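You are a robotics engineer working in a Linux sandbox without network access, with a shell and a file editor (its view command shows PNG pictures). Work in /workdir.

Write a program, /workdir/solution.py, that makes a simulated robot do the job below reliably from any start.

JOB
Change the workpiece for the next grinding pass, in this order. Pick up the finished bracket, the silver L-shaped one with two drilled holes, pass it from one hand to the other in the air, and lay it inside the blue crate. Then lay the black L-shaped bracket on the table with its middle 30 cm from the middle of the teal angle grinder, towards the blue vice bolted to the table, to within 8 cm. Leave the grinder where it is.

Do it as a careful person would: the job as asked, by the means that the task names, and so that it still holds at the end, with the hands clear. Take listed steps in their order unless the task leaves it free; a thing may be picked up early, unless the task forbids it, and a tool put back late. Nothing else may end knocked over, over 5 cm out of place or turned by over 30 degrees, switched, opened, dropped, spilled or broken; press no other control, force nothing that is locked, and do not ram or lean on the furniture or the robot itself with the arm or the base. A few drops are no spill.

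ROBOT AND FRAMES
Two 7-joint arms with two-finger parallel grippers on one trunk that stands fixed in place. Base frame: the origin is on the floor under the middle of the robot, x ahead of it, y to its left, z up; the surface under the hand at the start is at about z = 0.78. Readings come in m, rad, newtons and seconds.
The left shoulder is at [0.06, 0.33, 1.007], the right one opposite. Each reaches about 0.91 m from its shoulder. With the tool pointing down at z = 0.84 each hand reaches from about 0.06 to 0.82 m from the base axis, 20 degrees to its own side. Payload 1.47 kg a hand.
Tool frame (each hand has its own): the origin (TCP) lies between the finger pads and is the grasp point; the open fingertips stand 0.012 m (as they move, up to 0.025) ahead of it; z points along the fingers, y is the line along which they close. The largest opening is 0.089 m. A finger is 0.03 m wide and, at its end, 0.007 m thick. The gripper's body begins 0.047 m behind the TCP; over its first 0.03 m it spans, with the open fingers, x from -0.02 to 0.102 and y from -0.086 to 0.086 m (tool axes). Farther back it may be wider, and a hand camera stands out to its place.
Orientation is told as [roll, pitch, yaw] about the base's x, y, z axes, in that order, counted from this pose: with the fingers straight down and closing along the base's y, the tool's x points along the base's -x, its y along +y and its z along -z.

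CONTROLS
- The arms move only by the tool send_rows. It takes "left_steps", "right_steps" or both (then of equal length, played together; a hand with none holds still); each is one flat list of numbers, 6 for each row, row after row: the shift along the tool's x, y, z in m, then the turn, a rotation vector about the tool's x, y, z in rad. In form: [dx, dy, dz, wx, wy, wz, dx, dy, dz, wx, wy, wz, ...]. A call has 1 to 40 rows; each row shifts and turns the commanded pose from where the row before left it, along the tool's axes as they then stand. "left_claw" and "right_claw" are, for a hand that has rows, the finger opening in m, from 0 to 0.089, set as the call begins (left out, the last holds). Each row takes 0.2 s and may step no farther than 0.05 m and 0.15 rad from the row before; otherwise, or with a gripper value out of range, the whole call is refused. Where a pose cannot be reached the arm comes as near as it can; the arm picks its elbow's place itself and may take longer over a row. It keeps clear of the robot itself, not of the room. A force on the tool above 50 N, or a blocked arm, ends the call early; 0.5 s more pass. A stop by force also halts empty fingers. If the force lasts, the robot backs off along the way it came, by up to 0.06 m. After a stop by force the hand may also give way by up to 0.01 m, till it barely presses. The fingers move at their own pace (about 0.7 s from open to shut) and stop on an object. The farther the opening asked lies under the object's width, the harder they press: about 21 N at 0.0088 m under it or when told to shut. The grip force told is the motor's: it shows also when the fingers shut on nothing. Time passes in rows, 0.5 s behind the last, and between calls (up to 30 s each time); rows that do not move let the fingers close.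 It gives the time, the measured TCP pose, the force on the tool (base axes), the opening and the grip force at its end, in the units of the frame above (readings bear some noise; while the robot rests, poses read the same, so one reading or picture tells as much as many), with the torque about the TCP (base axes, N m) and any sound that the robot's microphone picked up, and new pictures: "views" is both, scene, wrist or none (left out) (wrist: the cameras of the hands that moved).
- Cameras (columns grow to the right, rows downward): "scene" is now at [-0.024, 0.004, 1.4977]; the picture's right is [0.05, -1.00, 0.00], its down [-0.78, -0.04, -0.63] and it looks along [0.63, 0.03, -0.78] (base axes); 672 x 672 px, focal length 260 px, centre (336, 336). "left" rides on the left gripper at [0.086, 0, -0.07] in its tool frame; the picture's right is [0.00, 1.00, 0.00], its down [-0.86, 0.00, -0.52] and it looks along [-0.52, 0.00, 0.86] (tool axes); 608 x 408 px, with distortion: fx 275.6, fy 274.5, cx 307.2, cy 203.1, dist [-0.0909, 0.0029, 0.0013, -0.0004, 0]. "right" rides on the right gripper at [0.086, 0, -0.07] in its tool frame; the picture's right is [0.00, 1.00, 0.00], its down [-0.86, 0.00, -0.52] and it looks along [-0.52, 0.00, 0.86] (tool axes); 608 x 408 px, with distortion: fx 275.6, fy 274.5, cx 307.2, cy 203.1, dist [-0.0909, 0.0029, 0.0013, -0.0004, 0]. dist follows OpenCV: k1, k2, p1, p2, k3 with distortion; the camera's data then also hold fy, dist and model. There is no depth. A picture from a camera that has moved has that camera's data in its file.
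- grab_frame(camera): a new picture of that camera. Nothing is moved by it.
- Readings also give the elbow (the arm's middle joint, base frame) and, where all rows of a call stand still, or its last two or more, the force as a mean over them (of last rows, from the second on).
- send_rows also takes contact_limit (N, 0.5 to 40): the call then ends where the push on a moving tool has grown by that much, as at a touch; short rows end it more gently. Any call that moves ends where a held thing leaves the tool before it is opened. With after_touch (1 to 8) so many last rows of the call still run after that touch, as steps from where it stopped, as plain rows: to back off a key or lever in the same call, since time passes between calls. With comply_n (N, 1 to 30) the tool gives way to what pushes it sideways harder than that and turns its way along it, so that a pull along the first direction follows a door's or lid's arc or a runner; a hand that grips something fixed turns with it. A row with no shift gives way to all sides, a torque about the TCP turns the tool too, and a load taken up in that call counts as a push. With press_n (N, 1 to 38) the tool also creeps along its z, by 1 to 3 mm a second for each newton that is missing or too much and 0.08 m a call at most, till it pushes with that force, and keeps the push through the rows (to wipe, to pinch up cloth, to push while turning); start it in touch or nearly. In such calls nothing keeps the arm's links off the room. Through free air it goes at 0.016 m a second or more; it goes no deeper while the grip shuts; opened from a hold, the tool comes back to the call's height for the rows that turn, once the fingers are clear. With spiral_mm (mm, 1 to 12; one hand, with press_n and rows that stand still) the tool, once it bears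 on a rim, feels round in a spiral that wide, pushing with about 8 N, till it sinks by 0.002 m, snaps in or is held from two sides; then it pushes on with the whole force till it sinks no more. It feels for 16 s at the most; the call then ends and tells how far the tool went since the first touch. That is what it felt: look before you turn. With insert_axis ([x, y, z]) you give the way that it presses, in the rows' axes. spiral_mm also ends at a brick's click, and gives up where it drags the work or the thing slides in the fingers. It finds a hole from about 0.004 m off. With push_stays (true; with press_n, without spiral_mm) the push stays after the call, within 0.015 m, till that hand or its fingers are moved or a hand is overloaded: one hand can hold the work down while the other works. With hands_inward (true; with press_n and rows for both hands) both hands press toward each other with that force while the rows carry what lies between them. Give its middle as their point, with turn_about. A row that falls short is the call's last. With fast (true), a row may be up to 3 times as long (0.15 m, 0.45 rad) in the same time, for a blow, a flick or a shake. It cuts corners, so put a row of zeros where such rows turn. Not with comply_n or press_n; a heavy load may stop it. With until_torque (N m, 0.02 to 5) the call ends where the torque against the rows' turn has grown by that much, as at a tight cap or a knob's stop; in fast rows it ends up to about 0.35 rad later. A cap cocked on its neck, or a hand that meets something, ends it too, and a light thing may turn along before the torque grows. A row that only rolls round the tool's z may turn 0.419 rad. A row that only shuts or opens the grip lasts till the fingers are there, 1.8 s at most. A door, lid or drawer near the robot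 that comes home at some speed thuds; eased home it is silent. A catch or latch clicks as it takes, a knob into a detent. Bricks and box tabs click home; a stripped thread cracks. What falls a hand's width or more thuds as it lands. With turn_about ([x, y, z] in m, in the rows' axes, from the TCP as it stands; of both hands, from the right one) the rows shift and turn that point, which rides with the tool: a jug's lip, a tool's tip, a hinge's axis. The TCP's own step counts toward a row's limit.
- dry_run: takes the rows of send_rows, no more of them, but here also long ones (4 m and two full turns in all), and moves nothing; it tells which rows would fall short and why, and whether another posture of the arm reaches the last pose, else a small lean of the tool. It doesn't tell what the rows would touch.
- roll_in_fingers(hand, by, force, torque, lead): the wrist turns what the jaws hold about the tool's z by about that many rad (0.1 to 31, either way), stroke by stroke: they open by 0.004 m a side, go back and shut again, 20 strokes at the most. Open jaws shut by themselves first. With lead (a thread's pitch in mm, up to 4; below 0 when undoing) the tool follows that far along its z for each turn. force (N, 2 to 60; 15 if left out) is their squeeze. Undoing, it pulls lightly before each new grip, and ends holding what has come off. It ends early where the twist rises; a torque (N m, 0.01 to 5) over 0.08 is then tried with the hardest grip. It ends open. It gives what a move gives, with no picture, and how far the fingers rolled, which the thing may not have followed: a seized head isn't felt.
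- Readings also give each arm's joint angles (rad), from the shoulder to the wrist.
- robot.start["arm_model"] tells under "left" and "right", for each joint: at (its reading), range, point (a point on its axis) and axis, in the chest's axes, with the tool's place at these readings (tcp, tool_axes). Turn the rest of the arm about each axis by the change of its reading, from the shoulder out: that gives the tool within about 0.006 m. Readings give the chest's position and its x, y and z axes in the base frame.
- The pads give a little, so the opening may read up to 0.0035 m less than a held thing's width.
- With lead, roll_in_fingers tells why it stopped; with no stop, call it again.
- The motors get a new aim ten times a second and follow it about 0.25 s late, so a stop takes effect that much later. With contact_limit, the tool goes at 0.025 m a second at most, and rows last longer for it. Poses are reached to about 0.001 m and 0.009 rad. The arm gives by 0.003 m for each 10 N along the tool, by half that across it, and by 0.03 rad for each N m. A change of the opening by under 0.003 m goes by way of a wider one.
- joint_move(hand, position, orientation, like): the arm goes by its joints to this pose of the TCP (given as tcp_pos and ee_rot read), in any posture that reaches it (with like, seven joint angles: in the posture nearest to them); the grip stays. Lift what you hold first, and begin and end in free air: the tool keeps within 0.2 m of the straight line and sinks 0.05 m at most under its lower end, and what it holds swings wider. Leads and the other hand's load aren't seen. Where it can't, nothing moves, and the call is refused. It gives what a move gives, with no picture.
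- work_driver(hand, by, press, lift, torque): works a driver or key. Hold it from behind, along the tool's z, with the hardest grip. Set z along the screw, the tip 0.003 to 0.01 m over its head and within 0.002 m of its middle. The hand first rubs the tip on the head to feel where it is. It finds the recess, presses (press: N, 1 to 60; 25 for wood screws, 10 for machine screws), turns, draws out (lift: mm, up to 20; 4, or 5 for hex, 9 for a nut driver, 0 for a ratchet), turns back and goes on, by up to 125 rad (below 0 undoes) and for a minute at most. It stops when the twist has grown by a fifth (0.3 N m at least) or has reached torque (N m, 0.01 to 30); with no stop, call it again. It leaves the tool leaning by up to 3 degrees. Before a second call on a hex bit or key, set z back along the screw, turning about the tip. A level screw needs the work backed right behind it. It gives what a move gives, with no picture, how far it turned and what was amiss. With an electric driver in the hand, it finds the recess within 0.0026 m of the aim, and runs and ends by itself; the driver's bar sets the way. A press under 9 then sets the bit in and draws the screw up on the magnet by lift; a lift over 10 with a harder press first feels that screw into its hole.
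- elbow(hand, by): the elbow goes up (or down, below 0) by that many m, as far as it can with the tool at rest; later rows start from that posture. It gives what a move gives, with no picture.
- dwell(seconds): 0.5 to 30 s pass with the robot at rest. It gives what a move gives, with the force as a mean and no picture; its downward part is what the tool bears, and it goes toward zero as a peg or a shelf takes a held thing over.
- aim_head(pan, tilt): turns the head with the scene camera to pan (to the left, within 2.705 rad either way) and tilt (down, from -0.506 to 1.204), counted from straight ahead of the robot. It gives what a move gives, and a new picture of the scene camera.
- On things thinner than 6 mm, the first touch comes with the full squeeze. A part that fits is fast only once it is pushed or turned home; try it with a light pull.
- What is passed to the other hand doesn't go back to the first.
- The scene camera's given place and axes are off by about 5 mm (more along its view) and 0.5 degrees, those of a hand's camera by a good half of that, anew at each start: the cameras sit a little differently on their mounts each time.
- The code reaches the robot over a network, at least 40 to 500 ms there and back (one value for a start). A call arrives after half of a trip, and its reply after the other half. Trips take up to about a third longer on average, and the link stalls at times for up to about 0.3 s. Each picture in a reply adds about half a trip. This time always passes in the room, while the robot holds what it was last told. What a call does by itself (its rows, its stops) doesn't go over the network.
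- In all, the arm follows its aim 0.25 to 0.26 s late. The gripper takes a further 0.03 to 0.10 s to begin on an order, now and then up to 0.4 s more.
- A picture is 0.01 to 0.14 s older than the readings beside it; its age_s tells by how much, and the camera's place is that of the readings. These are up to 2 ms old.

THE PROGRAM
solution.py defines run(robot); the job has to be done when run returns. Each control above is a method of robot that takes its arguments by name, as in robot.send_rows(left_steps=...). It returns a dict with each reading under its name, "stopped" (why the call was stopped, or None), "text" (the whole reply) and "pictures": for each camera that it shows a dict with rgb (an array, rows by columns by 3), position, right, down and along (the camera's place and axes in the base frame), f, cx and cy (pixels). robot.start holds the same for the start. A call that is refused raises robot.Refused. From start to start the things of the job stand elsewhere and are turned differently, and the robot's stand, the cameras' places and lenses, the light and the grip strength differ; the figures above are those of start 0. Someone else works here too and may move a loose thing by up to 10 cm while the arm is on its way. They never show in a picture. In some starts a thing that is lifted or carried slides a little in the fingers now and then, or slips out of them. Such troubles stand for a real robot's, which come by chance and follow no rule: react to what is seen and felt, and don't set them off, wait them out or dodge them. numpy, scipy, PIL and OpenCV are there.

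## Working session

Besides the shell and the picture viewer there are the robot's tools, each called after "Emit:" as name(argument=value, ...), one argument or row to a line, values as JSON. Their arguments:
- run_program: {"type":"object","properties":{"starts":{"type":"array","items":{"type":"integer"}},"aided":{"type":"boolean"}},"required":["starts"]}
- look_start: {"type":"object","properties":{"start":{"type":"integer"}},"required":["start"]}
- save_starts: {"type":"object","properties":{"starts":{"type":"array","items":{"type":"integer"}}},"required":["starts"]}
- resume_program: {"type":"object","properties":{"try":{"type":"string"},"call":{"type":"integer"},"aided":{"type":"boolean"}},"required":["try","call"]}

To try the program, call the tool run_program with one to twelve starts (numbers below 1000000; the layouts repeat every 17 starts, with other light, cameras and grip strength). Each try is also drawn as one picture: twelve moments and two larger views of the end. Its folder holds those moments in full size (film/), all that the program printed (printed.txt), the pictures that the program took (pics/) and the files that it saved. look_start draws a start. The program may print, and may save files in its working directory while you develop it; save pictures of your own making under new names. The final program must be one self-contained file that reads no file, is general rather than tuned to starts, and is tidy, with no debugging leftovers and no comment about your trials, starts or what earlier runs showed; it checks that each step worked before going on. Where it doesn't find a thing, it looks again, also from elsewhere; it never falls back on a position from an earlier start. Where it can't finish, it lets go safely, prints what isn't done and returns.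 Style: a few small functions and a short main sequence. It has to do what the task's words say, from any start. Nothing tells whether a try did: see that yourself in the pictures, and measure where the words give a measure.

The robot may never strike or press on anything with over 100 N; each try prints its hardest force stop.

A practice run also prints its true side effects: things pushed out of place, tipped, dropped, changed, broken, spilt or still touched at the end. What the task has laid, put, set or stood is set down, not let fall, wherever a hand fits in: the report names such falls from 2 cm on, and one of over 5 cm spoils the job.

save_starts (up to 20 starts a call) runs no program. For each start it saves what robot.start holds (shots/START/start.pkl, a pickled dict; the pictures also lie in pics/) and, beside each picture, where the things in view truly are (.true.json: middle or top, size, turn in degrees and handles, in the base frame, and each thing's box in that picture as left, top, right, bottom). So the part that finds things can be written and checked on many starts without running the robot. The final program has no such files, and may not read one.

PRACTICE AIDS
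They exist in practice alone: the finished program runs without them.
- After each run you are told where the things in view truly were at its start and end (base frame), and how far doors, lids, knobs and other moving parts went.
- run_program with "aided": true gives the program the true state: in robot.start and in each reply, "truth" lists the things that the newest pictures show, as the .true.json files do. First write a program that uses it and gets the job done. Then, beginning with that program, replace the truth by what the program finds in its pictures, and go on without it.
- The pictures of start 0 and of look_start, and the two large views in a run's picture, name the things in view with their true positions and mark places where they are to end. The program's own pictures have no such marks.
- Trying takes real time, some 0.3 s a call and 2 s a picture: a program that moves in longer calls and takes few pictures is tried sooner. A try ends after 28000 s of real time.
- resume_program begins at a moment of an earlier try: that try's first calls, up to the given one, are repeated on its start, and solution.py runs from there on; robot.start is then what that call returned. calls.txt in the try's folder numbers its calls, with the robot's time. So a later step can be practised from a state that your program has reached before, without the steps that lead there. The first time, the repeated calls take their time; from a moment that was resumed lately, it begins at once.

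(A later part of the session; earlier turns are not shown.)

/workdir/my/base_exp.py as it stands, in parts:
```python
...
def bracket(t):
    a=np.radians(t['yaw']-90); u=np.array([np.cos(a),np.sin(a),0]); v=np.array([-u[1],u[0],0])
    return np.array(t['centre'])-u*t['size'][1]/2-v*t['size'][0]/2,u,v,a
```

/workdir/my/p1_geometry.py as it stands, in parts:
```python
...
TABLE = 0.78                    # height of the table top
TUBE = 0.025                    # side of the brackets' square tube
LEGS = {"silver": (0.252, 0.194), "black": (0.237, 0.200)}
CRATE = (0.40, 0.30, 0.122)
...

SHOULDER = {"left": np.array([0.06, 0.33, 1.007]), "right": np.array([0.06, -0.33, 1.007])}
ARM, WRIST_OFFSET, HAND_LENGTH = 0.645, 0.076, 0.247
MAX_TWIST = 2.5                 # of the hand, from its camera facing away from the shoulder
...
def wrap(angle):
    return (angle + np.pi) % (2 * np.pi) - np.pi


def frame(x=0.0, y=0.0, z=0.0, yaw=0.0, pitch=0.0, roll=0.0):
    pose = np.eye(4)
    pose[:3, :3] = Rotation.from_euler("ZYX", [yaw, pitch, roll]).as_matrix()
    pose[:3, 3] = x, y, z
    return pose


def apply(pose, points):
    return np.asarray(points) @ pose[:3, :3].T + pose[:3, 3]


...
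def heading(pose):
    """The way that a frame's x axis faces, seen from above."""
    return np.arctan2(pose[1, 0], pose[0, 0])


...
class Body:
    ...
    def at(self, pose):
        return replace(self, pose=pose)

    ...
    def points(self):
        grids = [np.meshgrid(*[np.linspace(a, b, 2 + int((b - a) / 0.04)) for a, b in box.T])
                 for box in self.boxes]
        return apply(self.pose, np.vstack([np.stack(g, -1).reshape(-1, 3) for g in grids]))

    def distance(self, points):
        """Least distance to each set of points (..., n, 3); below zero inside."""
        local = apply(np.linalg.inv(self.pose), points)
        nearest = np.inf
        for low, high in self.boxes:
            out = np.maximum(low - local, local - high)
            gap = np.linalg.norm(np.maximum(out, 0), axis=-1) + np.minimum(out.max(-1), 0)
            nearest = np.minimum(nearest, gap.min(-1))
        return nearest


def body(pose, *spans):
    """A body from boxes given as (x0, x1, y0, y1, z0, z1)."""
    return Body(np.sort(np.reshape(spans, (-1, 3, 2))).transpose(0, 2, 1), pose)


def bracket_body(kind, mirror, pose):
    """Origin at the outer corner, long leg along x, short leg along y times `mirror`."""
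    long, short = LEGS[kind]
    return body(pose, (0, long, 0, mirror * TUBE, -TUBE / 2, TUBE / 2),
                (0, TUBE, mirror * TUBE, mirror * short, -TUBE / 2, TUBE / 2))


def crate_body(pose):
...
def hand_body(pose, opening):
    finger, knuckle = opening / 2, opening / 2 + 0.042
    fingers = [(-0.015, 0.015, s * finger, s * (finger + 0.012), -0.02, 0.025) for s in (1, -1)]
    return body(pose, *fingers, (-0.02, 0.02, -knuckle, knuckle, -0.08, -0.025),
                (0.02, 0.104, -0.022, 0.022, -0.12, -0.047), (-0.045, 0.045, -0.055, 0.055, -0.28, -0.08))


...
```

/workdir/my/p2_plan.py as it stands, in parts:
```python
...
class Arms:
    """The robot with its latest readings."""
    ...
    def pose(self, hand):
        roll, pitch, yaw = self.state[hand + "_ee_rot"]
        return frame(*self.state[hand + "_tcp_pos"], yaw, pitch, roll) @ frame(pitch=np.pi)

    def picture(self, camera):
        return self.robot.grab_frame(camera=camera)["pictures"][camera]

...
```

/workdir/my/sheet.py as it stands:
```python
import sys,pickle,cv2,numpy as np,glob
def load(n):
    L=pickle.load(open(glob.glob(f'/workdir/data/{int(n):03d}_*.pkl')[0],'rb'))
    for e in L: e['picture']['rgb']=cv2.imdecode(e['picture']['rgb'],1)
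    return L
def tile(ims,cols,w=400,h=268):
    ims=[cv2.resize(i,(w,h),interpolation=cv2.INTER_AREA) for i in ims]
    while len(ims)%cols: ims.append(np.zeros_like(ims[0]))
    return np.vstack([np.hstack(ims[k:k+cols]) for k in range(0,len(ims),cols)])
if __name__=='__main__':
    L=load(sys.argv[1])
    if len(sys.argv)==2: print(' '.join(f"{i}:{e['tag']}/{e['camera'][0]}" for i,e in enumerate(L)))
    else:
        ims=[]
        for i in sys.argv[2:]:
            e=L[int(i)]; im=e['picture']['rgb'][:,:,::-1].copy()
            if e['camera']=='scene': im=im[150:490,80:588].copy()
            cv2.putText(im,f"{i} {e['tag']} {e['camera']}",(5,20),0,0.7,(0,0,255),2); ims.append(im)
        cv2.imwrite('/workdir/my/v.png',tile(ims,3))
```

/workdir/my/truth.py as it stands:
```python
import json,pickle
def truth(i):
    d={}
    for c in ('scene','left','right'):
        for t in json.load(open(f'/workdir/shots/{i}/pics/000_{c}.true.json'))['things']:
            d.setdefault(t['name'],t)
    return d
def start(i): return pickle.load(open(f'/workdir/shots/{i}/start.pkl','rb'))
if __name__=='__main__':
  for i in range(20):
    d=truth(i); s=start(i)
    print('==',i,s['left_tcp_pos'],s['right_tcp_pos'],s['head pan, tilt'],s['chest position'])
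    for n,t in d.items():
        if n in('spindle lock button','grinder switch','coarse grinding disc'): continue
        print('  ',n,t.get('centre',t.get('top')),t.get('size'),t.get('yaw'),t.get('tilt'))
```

```bash
cd /workdir; cat > my/p3_see.py <<'E'

# ---------------------------------------------------------------- seeing

class View:
    """A picture in log colour, with the bodies that are known to stand in its way."""

    def __init__(self, picture, screens=()):
        self.camera, self.screens = picture, screens
        self.eye = np.asarray(picture["position"])
        self.image = np.log(cv2.GaussianBlur(picture["rgb"].astype(np.float32), (0, 0), 0.7) + 12)

    def pixels(self, points):
        camera = self.camera
        x, y, z = np.moveaxis((points - self.eye) @ np.transpose(
            [camera["right"], camera["down"], camera["along"]]), -1, 0)
        ahead = z > 0.55 * np.hypot(x, y)
        x, y = x / np.where(ahead, z, 1), y / np.where(ahead, z, 1)
        k1, k2, p1, p2, k3 = camera.get("dist", np.zeros(5))
        r2 = x * x + y * y
        bend = 1 + r2 * (k1 + r2 * (k2 + r2 * k3)) + 2 * (p1 * y + p2 * x)
        column = camera["cx"] + camera["f"] * (x * bend + p2 * r2)
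        row = camera["cy"] + camera.get("fy", camera["f"]) * (y * bend + p1 * r2)
        return np.where(ahead, column, -9), row

    def colours(self, points):
        """Brightness, blueness and greenness at points (rows, columns, 3); NaN where unseen."""
        column, row = self.pixels(points)
        for screen in self.screens:
            column[screen.hides(self.eye, points)] = -9
        red, green, blue = cv2.split(cv2.remap(
            self.image, np.float32(column), np.float32(row), cv2.INTER_LINEAR,
            borderValue=(np.nan,) * 3))
        return np.dstack([green, blue - green, green - red])


def table_grid(height):
    """The points of a level map of the table, CELL apart."""
    x, y = np.mgrid[0.05:1.15:CELL, -1.0:1.0:CELL]
    return np.dstack([x, y, np.full_like(x, height)])


def outline_steps(view, corners, heights, poses, gap):
    """For each pose of a prism, the change of colour from outside to inside along its outline."""
    turning = np.sign(cv2.contourArea(np.float32(corners), oriented=True))
    spots, normals = [], []
    for a, b in zip(corners, np.roll(corners, -1, axis=0)):
        length = np.linalg.norm(b - a)
        parts = np.linspace(0.005, length - 0.005, 4 + int(length / 0.02)) / length
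        spots += [[*a + part * (b - a), 0] for part in parts]
        normals += [turning * np.cross([*b - a, 0], [0, 0, 1]) / length] * len(parts)
    turns, origins = poses[:, :3, :3], poses[:, None, :3, 3]
    eyes = (view.eye - origins) @ turns
    facing = ((eyes - spots) * normals).sum(-1) > 0
    spots = spots + np.where(facing == (eyes[..., 2] > 0), *heights)[..., None] * [0, 0, 1]
    inside, outside = (view.colours((spots + way * gap * np.array(normals)) @ turns.transpose(0, 2, 1)
                                    + origins) for way in (-1, 1))
    return inside - outside


def unlikeness(step):
    """From 0 for no change of colour towards 1 for a plain one."""
    size = np.linalg.norm(step * np.float32([1, 3, 3]), axis=-1)
    return size / (size + 0.3)


def bracket_match(views, bracket, poses, gap):
    (_, low, bottom), (long, high, top) = bracket.boxes[0]
    side, short = low + high, bracket.boxes[1, :, 1].sum() - low - high
    corners = np.array([(0, 0), (long, 0), (long, side), (TUBE, side), (TUBE, short), (0, short)])
    steps = np.hstack([outline_steps(view, corners, (bottom, top), poses, gap) for view in views])
    return np.nan_to_num(unlikeness(steps), nan=0.35).mean(1)


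def crate_match(views, crate, poses, gap):
    corners = np.array([(1, 1), (-1, 1), (-1, -1), (1, -1)]) * CRATE[:2] / 2
    steps = np.hstack([outline_steps(view, corners, (0, CRATE[2]), poses, gap) for view in views])
    return np.nan_to_num(np.tanh(4 * steps[..., 1:].sum(-1)), nan=0.1).mean(1)


def fit(match, views, thing, spread, gaps):
    """Shift and turn a body about its middle till its outline matches; gives it and the score.

    `spread` is how far off it may be along and about its own axes."""
    random = np.random.default_rng(0)
    middle = apply(np.linalg.inv(thing.pose), thing.middle())
    kept, spread = np.zeros((1, 6)), np.asarray(spread, float)
    for gap in np.geomspace(*gaps, 7):
        moves = np.vstack([kept, random.choice(kept, 250) + random.normal(size=(250, 6)) * spread])
        poses = np.tile(np.eye(4), (len(moves), 1, 1))
        poses[:, :3, :3] = Rotation.from_rotvec(moves[:, 3:]).as_matrix()
        poses[:, :3, 3] = moves[:, :3] + middle - poses[:, :3, :3] @ middle
        scores = match(views, thing, thing.pose @ poses, gap)
        kept, spread = moves[np.argsort(-scores)[:5]], spread * 0.5
    return thing.at(thing.pose @ poses[scores.argmax()]), scores.max()


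def shifted(image, offset):
    """The map with each cell showing what lies `offset` (x, y) from it."""
    move = np.float32([[1, 0, -offset[1] / CELL], [0, 1, -offset[0] / CELL]])
    return cv2.warpAffine(image, move, image.shape[1::-1], borderMode=cv2.BORDER_REPLICATE)


def l_shapes(view, kind, height, count):
    """Rough poses at which two narrow bars meet squarely."""
    grid = table_grid(height)
    image = cv2.blur(view.colours(grid), (1, 1))
    angles = np.radians(np.arange(0, 360, 5))
    legs = []
    for angle in angles:
        along, across = frame(yaw=angle)[:2, :2].T
        left, right = shifted(image, 0.03 * across), shifted(image, -0.03 * across)
        bar = np.nan_to_num(np.fmin(unlikeness(image - left), unlikeness(image - right)), nan=0.3)
        legs.append([np.mean([shifted(bar, part * (length - TUBE) * along)
                              for part in np.linspace(0.15, 1, 10)], axis=0) for length in LEGS[kind]])
    legs = np.array(legs)
    scores = np.concatenate([legs[:, 0] * np.roll(legs[:, 1], -mirror * len(angles) // 4, axis=0)
                             for mirror in (1, -1)])
    best = scores.max(0)
    peaks = np.argwhere(best == ndimage.maximum_filter(best, 11))
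    for i, j in sorted(peaks, key=lambda peak: -best[tuple(peak)])[:count]:
        flipped, turn = divmod(scores[:, i, j].argmax(), len(angles))
        mirror = -1 if flipped else 1
        for way, yaw in ((mirror, angles[turn]), (-mirror, angles[turn] + mirror * np.pi / 2)):
            yield bracket_body(kind, way, frame(*grid[i, j], yaw) @ frame(-TUBE / 2, -way * TUBE / 2))

E
python3 - <<'E'
p=open('/workdir/my/p1_geometry.py').read()
p=p.replace('''        return nearest

''','''        return nearest

    def hides(self, eye, points):
        """Which of the points lie behind the body, seen from `eye`."""
        back = np.linalg.inv(self.pose)
        eye = apply(back, eye)
        slope = np.float32(np.moveaxis(1 / (apply(back, points) - eye + 1e-12), -1, 0))
        hidden = np.zeros(points.shape[:-1], bool)
        for box in self.boxes:
            low, high = np.float32(box - eye)[..., None, None] * slope
            enter, leave = np.minimum(low, high).max(0), np.maximum(low, high).min(0)
            hidden |= (enter > 0) & (enter < np.minimum(leave, 1))
        return hidden

''',1).replace("\nSHOULDER =","CELL = 0.005                    # of the maps that things are looked for in\n\nSHOULDER =",1)
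open('/workdir/my/p1_geometry.py','w').write(p)
E
cat > my/dev.py <<'E'
import glob,pickle,time,sys
for f in ('p1_geometry','p3_see','p2_plan'): exec(open(f'/workdir/my/{f}.py').read())
from sheet import tile
import truth as TR
NAME={'silver':'drilled steel bracket','black':'black steel bracket'}
def runs(pat='*'):
    for f in sorted(glob.glob(f'/workdir/data/{pat}.pkl')):
        yield f.split('/')[-1][:-4],pickle.load(open(f,'rb'))
def pic(e):
    p=dict(e['picture']); p['rgb']=cv2.imdecode(p['rgb'],1); return p
def tb(t,kind):
    a=np.radians(t['yaw']-90); L=LEGS[kind]; m=1
    if t['tilt']>90: m=-1; a+=np.pi
    return bracket_body(kind,m,frame(*t['centre'],yaw=a)@frame(-L[0]/2,-m*L[1]/2))
def tcrate(T):
    c=T['finished parts crate']; return crate_body(frame(*c['centre'][:2],TABLE,np.radians(c['yaw'])))
def arms_of(e):
    A=Arms.__new__(Arms); A.state=e['state']; return A
def hands(e):
    A=arms_of(e); return [hand_body(A.pose(h),A.state[h+'_width']) for h in SHOULDER]
def err(b,t): return np.round((b.middle()-t.middle())*1000).astype(int).tolist(),round(np.degrees(wrap(heading(b.pose)-heading(t.pose))),1)
E
cd my; cat > t1.py <<'E'
exec(open('dev.py').read())
ims=[]
for n,L in runs('00[56]*'):
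    e=L[0]; v=View(pic(e),[tcrate(e['truth'])])
    t0=time.time(); C=list(l_shapes(v,'silver',TABLE+TUBE/2,4)); t1=time.time()
    out=[]
    for k in range(0,8,2):
        r=[fit(bracket_match,[v],c,[.006,.006,0,0,0,.04],(.01,.005)) for c in C[k:k+2]]
        b,s=max(r,key=lambda x:x[1]); who='-'
        for kind in LEGS:
            t=tb(e['truth'][NAME[kind]],kind)
            if np.linalg.norm(t.pose[:3,3]-b.pose[:3,3])<0.05: who=kind[0]+str(err(b,t)[0][:2])+str(err(b,t)[1])
        out.append(f"{who} {s:.2f}/{min(x[1] for x in r):.2f}"+(str(b.pose[:2,3].round(2)) if who=='-' else ''))
    print(n[4:],f'{t1-t0:.1f} {time.time()-t1:.1f}',' | '.join(out))
E
python3 t1.py
```

```text
start0 1.7 2.1 - 0.34/0.32[1.04 0.92] | - 0.29/0.26[ 0.88 -0.95] | b[8, 23]4.4 0.51/0.45 | - 0.30/0.28[ 1.1  -0.74]
start1 1.5 2.0 - 0.39/0.35[0.95 0.02] | - 0.44/0.36[0.9  0.02] | - 0.33/0.33[ 0.96 -0.8 ] | - 0.34/0.33[ 1.05 -0.91]
start10 2.2 2.8 - 0.35/0.35[ 0.03 -1.  ] | - 0.35/0.35[ 0.03 -1.  ] | - 0.35/0.35[ 0.03 -0.99] | - 0.35/0.35[ 0.03 -0.99]
start11 2.2 2.8 - 0.50/0.47[ 0.98 -0.11] | - 0.30/0.27[ 0.84 -0.96] | - 0.26/0.26[1.14 0.87] | - 0.27/0.26[1.12 0.86]
start12 2.2 3.0 - 0.25/0.24[1.1  0.85] | - 0.27/0.25[1.08 0.85] | - 0.26/0.25[1.04 0.87] | - 0.21/0.21[1.07 0.94]
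start2 2.2 2.8 - 0.32/0.31[ 1.08 -0.87] | - 0.28/0.27[1.08 0.88] | - 0.36/0.34[ 1.1  -0.67] | - 0.33/0.32[ 1.02 -0.71]
start3 2.3 2.9 - 0.34/0.31[ 1.06 -0.88] | - 0.30/0.30[1.04 0.9 ] | - 0.28/0.27[1.1  0.92] | - 0.33/0.32[ 1.07 -0.63]
start4 2.2 2.9 - 0.35/0.35[ 0.03 -1.  ] | - 0.35/0.35[ 0.03 -1.  ] | - 0.35/0.35[ 0.03 -0.99] | - 0.35/0.35[ 0.03 -0.99]
start5 2.3 3.0 - 0.35/0.35[ 0.03 -1.  ] | - 0.35/0.35[ 0.03 -1.  ] | - 0.35/0.35[ 0.03 -0.99] | - 0.35/0.35[ 0.03 -0.99]
start6 2.1 2.8 - 0.43/0.39[1.01 0.14] | - 0.32/0.31[ 0.99 -0.77] | - 0.29/0.26[1.04 0.89] | - 0.24/0.23[1.08 0.87]
start7 2.2 2.8 - 0.36/0.32[0.96 0.72] | - 0.38/0.36[0.94 0.75] | - 0.33/0.33[ 0.89 -0.81] | - 0.33/0.32[0.92 0.9 ]
start8 2.2 2.8 b[4, 15]-1.0 0.54/0.48 | - 0.30/0.28[ 0.86 -0.97] | - 0.40/0.40[0.98 0.19] | - 0.32/0.28[0.98 0.91]
start9 1.9 2.4 - 0.30/0.29[1.03 0.86] | - 0.33/0.32[ 1.03 -0.89] | - 0.33/0.32[1.12 0.91] | - 0.32/0.31[ 0.98 -0.81]
```

```bash
cd /workdir/my; cat > t2.py <<'E'
exec(open('dev.py').read())
ims=[]
for n,L in runs('006_start[356]'):
    e=L[0]; v=View(pic(e),[])
    I=v.colours(table_grid(TABLE+TUBE/2))[::-1,::-1][:,40:300]
    g=I[...,0]; rgb=np.nan_to_num(np.exp(np.dstack([g+I[...,1],g,g-I[...,2]]))-12).clip(0,255).astype(np.uint8)
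    f=lambda a:cv2.cvtColor(np.nan_to_num(a).clip(0,255).astype(np.uint8),cv2.COLOR_GRAY2BGR)
    ims.append(np.hstack([rgb,f(128+400*(I[...,1]+I[...,2])),f(128+500*I[...,1])]))
cv2.imwrite('v.png',cv2.resize(np.vstack(ims),None,fx=1.5,fy=1.5))
E
python3 t2.py
```

```text
(no output)
```

View /workdir/my/v.png

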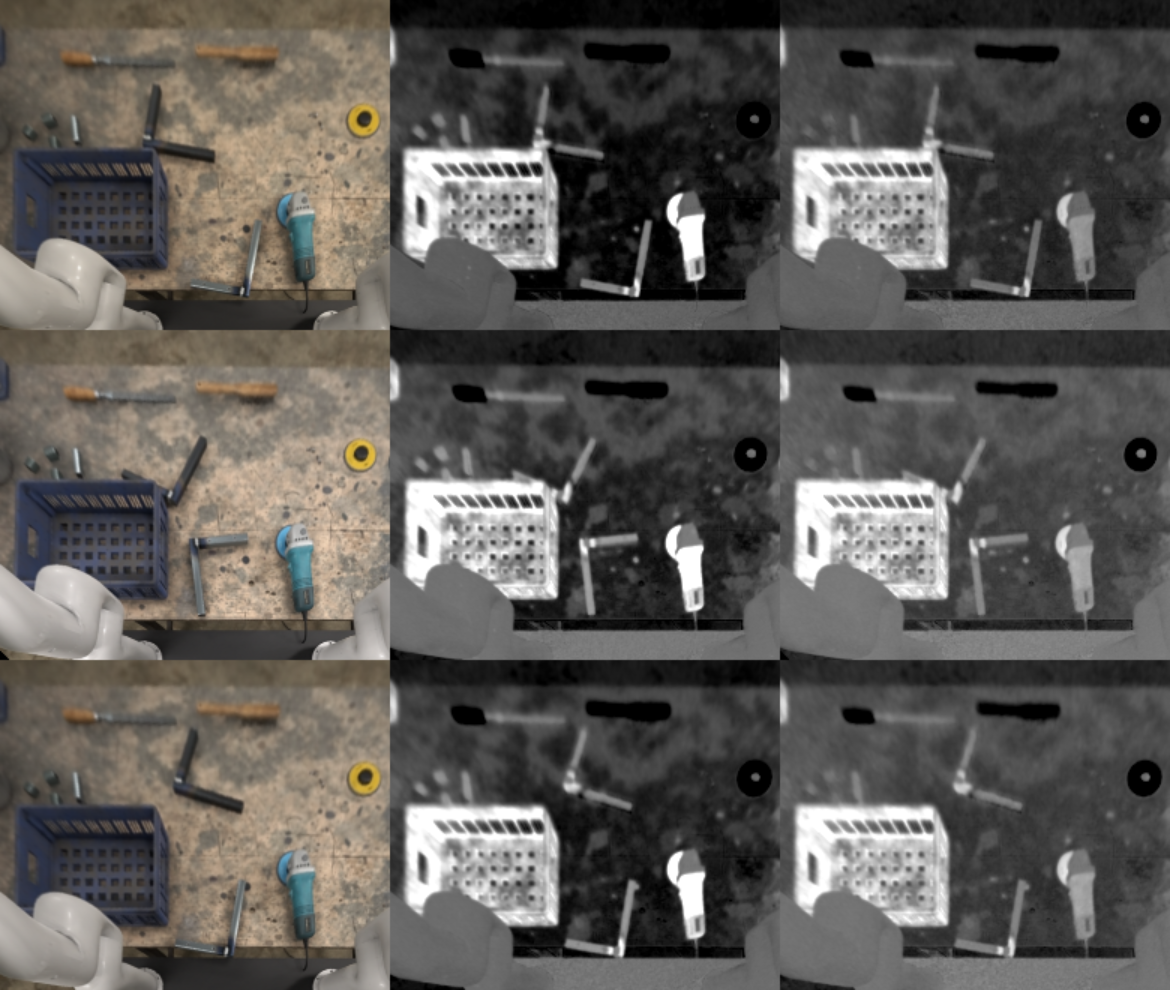

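```bash
cd /workdir/my; sed -i 's/image = cv2.blur(view.colours(grid), (1, 1))/image = view.colours(grid)/' p3_see.py; python3 t1.py
```

```text
start0 1.9 2.9 b[7, 23]-0.2 0.58/0.52 | s[1, 10]-0.2 0.60/0.46 | - 0.40/0.38[0.72 0.8 ] | - 0.39/0.36[0.1  0.69]
start1 2.2 2.9 b[16, 15]0.2 0.65/0.59 | - 0.46/0.45[0.65 0.69] | - 0.54/0.54[ 0.16 -0.26] | - 0.55/0.53[0.17 0.07]
start10 2.3 3.1 - 0.47/0.46[0.65 0.69] | s[3, 11]-0.6 0.69/0.60 | b[19, 13]-0.6 0.59/0.55 | - 0.58/0.53[ 0.16 -0.26]
start11 2.1 2.9 b[12, -1]-0.1 0.66/0.54 | - 0.48/0.47[ 0.97 -0.11] | - 0.57/0.56[0.17 0.11] | - 0.56/0.53[ 0.17 -0.22]
start12 2.1 2.5 b[3, -20]-1.0 0.63/0.56 | - 0.57/0.55[ 0.16 -0.22] | s[5, -6]-0.7 0.63/0.48 | - 0.55/0.53[0.15 0.12]
start2 1.5 2.5 b[13, -7]-2.9 0.65/0.55 | - 0.47/0.46[0.65 0.74] | s[6, -4]-1.5 0.65/0.52 | - 0.55/0.51[ 0.15 -0.2 ]
start3 1.9 2.8 s[-2, 3]-0.2 0.69/0.57 | b[1, 3]-2.7 0.59/0.54 | - 0.58/0.52[ 0.16 -0.22] | - 0.44/0.43[0.32 0.74]
start4 2.1 2.8 - 0.39/0.36[0.24 0.22] | - 0.42/0.41[0.33 0.22] | - 0.44/0.41[0.98 0.06] | s[-4, -3]-0.4 0.65/0.51
start5 1.9 2.6 s[-6, 6]-0.4 0.64/0.48 | - 0.56/0.55[ 0.16 -0.21] | - 0.55/0.53[0.14 0.13] | - 0.46/0.41[0.23 0.12]
start6 1.9 2.0 b[9, -1]-3.9 0.59/0.56 | s[7, 2]0.2 0.67/0.57 | - 0.57/0.57[ 0.16 -0.18] | - 0.45/0.42[0.66 0.74]
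start7 1.4 2.1 b[1, 1]-0.6 0.63/0.57 | - 0.48/0.46[0.33 0.22] | - 0.55/0.53[0.14 0.12] | - 0.42/0.40[0.46 0.25]
start8 1.4 2.0 b[4, 15]-0.8 0.54/0.48 | - 0.55/0.53[ 0.17 -0.17] | s[-1, 5]-0.4 0.60/0.48 | - 0.55/0.48[0.16 0.16]
start9 1.4 2.1 b[-12, 9]-0.7 0.58/0.49 | - 0.55/0.54[ 0.16 -0.25] | - 0.55/0.54[0.15 0.09] | s[0, 9]-0.6 0.61/0.49
```

```bash
cd /workdir/my; cat > t3.py <<'E'
exec(open('dev.py').read())
np.set_printoptions(precision=2,suppress=True,linewidth=200)
for n,L in runs('00[56]*'):
    out=[]
    for i,kind in ((0,'silver'),(0,'black'),(2,'silver'),(25,'black')):
        e=L[i]; v=View(pic(e),[tcrate(e['truth'])])
        t=tb(e['truth'][NAME[kind]],kind)
        b,s=fit(bracket_match,[v],t,[.01,.01,0,0,0,.02],(.01,.005 if i==0 else .003))
        l,sh=LEGS[kind]
        P=np.array([[x,.0125,.0125] for x in np.linspace(.07,l-.01,12)]+[[.0125,x,.0125] for x in np.linspace(.07,sh-.01,10)])
        I=np.nanmedian(v.colours(apply(b.pose,P)[None])[0],0); O=np.nanmedian(v.colours(apply(b.pose,P+[.04,.04,-.02])[None])[0],0)
        out.append(f"{I} {O[0]:.1f},{O[1]+O[2]:.2f}"+(f" {err(b,t)[0][:2]} {s:.2f}" if i else ''))
    print(n[9:],'|'.join(out).replace('  ',' '))
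E
python3 t3.py
```

```text
0 [5.27 0.01 0.08] 5.2,-0.20|[ 4.47 -0.01 0.04] 5.3,-0.17|[5.06 0.  0.07] 5.3,-0.23 [1, 2] 0.63|[4.45 0.03 0.04] 5.3,-0.19 [4, 1] 0.63
1 [4.79 0.04 0.04] 5.0,-0.24|[ 4.07 0.04 -0.01] 4.8,-0.17|[4.69 0.03 0.04] 5.0,-0.26 [2, 3] 0.59|[4.18 0.04 0.01] 4.9,-0.22 [7, 4] 0.59
10 [4.88 0.05 0.08] 5.0,-0.16|[4.3 0.05 0.03] 5.0,-0.15|[4.81 0.06 0.07] 4.7,-0.12 [4, -1] 0.57|[4.09 0.1 0.05] 4.9,-0.13 [2, 0] 0.66
11 [5.  0.05 0.1 ] 5.2,-0.15|[4.2 0.03 0.05] 5.0,-0.09|[4.82 0.04 0.11] 5.3,-0.15 [-6, 3] 0.55|[4.25 0.07 0.08] 5.1,-0.09 [4, 2] 0.55
12 [ 4.89 -0.  0.06] 5.1,-0.26|[ 4.31 -0.01 0.01] 5.0,-0.18|[4.86 0.04 0.09] 5.2,-0.18 [0, 1] 0.64|[4.07 0.04 0.04] 4.9,-0.16 [2, 1] 0.64
2 [5.06 0.05 0.09] 5.2,-0.18|[4.6 0.06 0.05] 5.0,-0.09|[4.76 0.05 0.13] 5.1,-0.15 [1, -2] 0.62|[4.19 0.02 0.03] 4.9,-0.18 [-1, 3] 0.60
3 [ 4.76 -0.02 0.04] 4.9,-0.27|[ 4.26 -0.02 -0. ] 5.0,-0.27|[ 4.6 -0.06 -0.01] 4.7,-0.36 [3, 0] 0.56|[ 4.41 -0.02 -0.03] 5.1,-0.31 [1, -2] 0.70
4 [ 4.97 -0.03 0.05] 5.1,-0.29|[ 4.28 -0.03 0.01] 5.0,-0.24|[5.01 0.01 0.08] 5.2,-0.22 [0, 3] 0.60|[4.02 0.04 0.03] 5.0,-0.17 [-4, 1] 0.56
5 [4.9 0.02 0.05] 5.1,-0.24|[4.31 0.03 0.01] 5.0,-0.21|[4.69 0.03 0.08] 5.1,-0.20 [-1, -4] 0.66|[4.1 0.05 0.09] 5.1,-0.13 [4, -1] 0.61
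6 [4.73 0.01 0.05] 4.8,-0.24|[ 4.19 -0.01 -0.01] 5.0,-0.21|[4.62 0.  0.06] 4.7,-0.19 [7, 0] 0.55|[ 4.13 -0.03 0.01] 4.8,-0.24 [4, -1] 0.62
7 [4.67 0.03 0.04] 4.9,-0.26|[3.97 0.02 0. ] 4.9,-0.22|[4.66 0.03 0.07] 5.0,-0.22 [-1, 0] 0.67|[4.14 0.05 0.04] 5.0,-0.18 [2, 1] 0.69
8 [4.79 0.02 0.08] 4.9,-0.21|[4.24 0.01 0.03] 4.8,-0.17|[4.72 0.  0.04] 5.1,-0.28 [-3, 0] 0.67|[4.03 0.03 0.05] 4.9,-0.18 [2, 2] 0.67
9 [4.83 0.04 0.04] 5.1,-0.23|[ 4.28 0.04 -0.01] 5.0,-0.16|[5.16 0.01 0.05] 5.4,-0.22 [-6, 2] 0.66|[4.06 0.08 0.07] 5.0,-0.07 [3, 0] 0.68
```

```bash
cd /workdir/my; python3 - <<'E'
p=open('p3_see.py').read()
a=p.index('def l_shapes')
p=p[:a]+'''def l_shapes(view, kind, floor, count):
    """Places where two grey bars meet squarely: (strength, both ways that a bracket may lie)."""
    grid = table_grid(floor + TUBE / 2)
    image = view.colours(grid)
    grey = np.clip((0.26 - np.abs(image[..., 1:] - 0.03).max(-1)) / 0.1, 0, 1)
    cooler = 1 if floor == TABLE else -1    # steel is cooler than the wood, warmer than the crate
    angles = np.radians(np.arange(0, 360, 5))
    legs = []
    for angle in angles:
        along, across = frame(yaw=angle)[:2, :2].T
        steps = [image - shifted(image, way * 0.03 * across) for way in (1, -1)]
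        rise = np.fmin(*[3 * cooler * (s[..., 1] + s[..., 2]) + 0.5 * abs(s[..., 0]) for s in steps])
        bar = np.nan_to_num(grey * np.clip(rise / 0.7, 0, 1), nan=0.3)
        legs.append([sum(shifted(bar, part * (length - TUBE) * along)
                         for part in np.linspace(0.1, 1, 10)) / 10 for length in LEGS[kind]])
    legs = np.array(legs)
    scores = np.concatenate([legs[:, 0] * np.roll(legs[:, 1], -mirror * len(angles) // 4, axis=0)
                             for mirror in (1, -1)])
    best = scores.max(0)
    peaks = np.argwhere((best == ndimage.maximum_filter(best, 11)) & (best > 0.3))
    for i, j in sorted(peaks, key=lambda peak: -best[tuple(peak)])[:count]:
        flipped, turn = divmod(scores[:, i, j].argmax(), len(angles))
        first = angles[turn] - flipped * np.pi / 2
        yield best[i, j], [
            bracket_body(kind, mirror, frame(*grid[i, j], yaw) @ frame(-TUBE / 2, -mirror * TUBE / 2))
            for mirror, yaw in ((1, first), (-1, first + np.pi / 2))]

'''
open('p3_see.py','w').write(p)
E
cat > t1.py <<'E'
exec(open('dev.py').read())
for idx in map(int,sys.argv[1:]):
  for n,L in runs('00[56]*'):
    e=L[idx]; v=View(pic(e),[tcrate(e['truth'])]+hands(e))
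    t0=time.time(); C=list(l_shapes(v,'silver',TABLE,4)); t1=time.time()
    out=[]
    for st,cs in C:
        r=[fit(bracket_match,[v],c,[.006,.006,0,0,0,.04],(.01,.005)) for c in cs]
        b,s=max(r,key=lambda x:x[1]); who='-'
        for kind in LEGS:
            t=tb(e['truth'][NAME[kind]],kind)
            if np.linalg.norm(t.pose[:3,3]-b.pose[:3,3])<0.05: who=kind[0]+str(round(err(b,t)[1]))
        out.append(f"{who} {st:.2f} {s:.2f}"+(str(b.pose[:2,3].round(2)) if who=='-' else ''))
    print(n[9:],f'{t1-t0:.1f} {time.time()-t1:.1f}',' | '.join(out))
E
python3 t1.py 0
```

```text
0 1.1 4.6 s0 0.96 0.60 | b0 0.79 0.58 | - 0.63 0.29[ 0.92 -0.95] | - 0.41 0.40[0.58 0.34]
1 1.2 4.3 s0 0.95 0.63 | b0 0.94 0.65 | - 0.77 0.46[0.65 0.69] | - 0.47 0.37[0.63 0.5 ]
10 1.2 4.3 s-1 0.93 0.69 | - 0.82 0.47[0.65 0.69] | b0 0.76 0.59 | - 0.54 0.38[0.63 0.51]
11 1.3 4.4 s0 0.95 0.63 | b0 0.91 0.66 | - 0.48 0.36[0.49 0.24] | - 0.44 0.42[0.53 0.22]
12 1.2 4.5 s-1 0.96 0.63 | b-1 0.87 0.63 | - 0.62 0.41[0.47 0.25] | - 0.59 0.45[0.54 0.22]
2 1.3 4.9 s-2 0.95 0.65 | - 0.86 0.47[0.65 0.74] | b-3 0.84 0.65 | - 0.60 0.38[0.5  0.24]
3 1.1 4.2 s0 1.00 0.69 | b-3 0.90 0.59 | - 0.46 0.49[0.53 0.31] | - 0.45 0.39[0.94 0.25]
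4 1.2 5.5 s0 0.96 0.65 | - 0.81 0.39[0.24 0.22] | b-1 0.78 0.58 | - 0.64 0.40[0.46 0.25]
5 1.7 6.2 s0 0.95 0.64 | - 0.60 0.47[0.25 0.12] | b-3 0.51 0.53 | - 0.44 0.41[0.55 0.74]
6 1.7 6.2 s0 0.95 0.68 | - 0.87 0.45[0.66 0.74] | b-4 0.85 0.59 | - 0.51 0.36[0.63 0.55]
7 1.6 6.0 s0 0.94 0.63 | b0 0.80 0.63 | - 0.62 0.42[0.46 0.25] | - 0.57 0.48[0.53 0.22]
8 1.7 5.7 s0 0.96 0.60 | b-1 0.68 0.54 | - 0.63 0.30[ 0.89 -0.97] | - 0.43 0.46[0.53 0.35]
9 1.6 5.5 s-1 0.93 0.61 | b-1 0.82 0.58 | - 0.46 0.40[0.67 0.68] | - 0.38 0.41[0.91 0.15]
```

```bash
cd /workdir/my; cat > t4.py <<'E'
exec(open('dev.py').read())
ims=[]
for n,L in list(runs('00[56]_start[039]'))+list(runs('006_start11')):
    e=L[0]; v=View(pic(e),[])
    x,y=np.mgrid[0.05:1.25:CELL,-0.7:1.2:CELL]
    I=v.colours(np.dstack([x,y,x*0+TABLE+.06]))[::-1,::-1]
    g=I[...,0]; rgb=np.nan_to_num(np.exp(np.dstack([g+I[...,1],g,g-I[...,2]]))-12).clip(0,255).astype(np.uint8)
    m=np.zeros_like(rgb); 
    m[...,0]=255*((I[...,1]>0.17)&(I[...,2]<0.2)); m[...,1]=255*(I[...,2]>0.25); m[...,2]=255*((I[...,1]>0.17)&(I[...,1]-I[...,2]>0.12))
    ims.append(np.hstack([rgb,m]))
cv2.imwrite('v.png',np.vstack(ims))
E
python3 t4.py
```

```text
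(no output)
```

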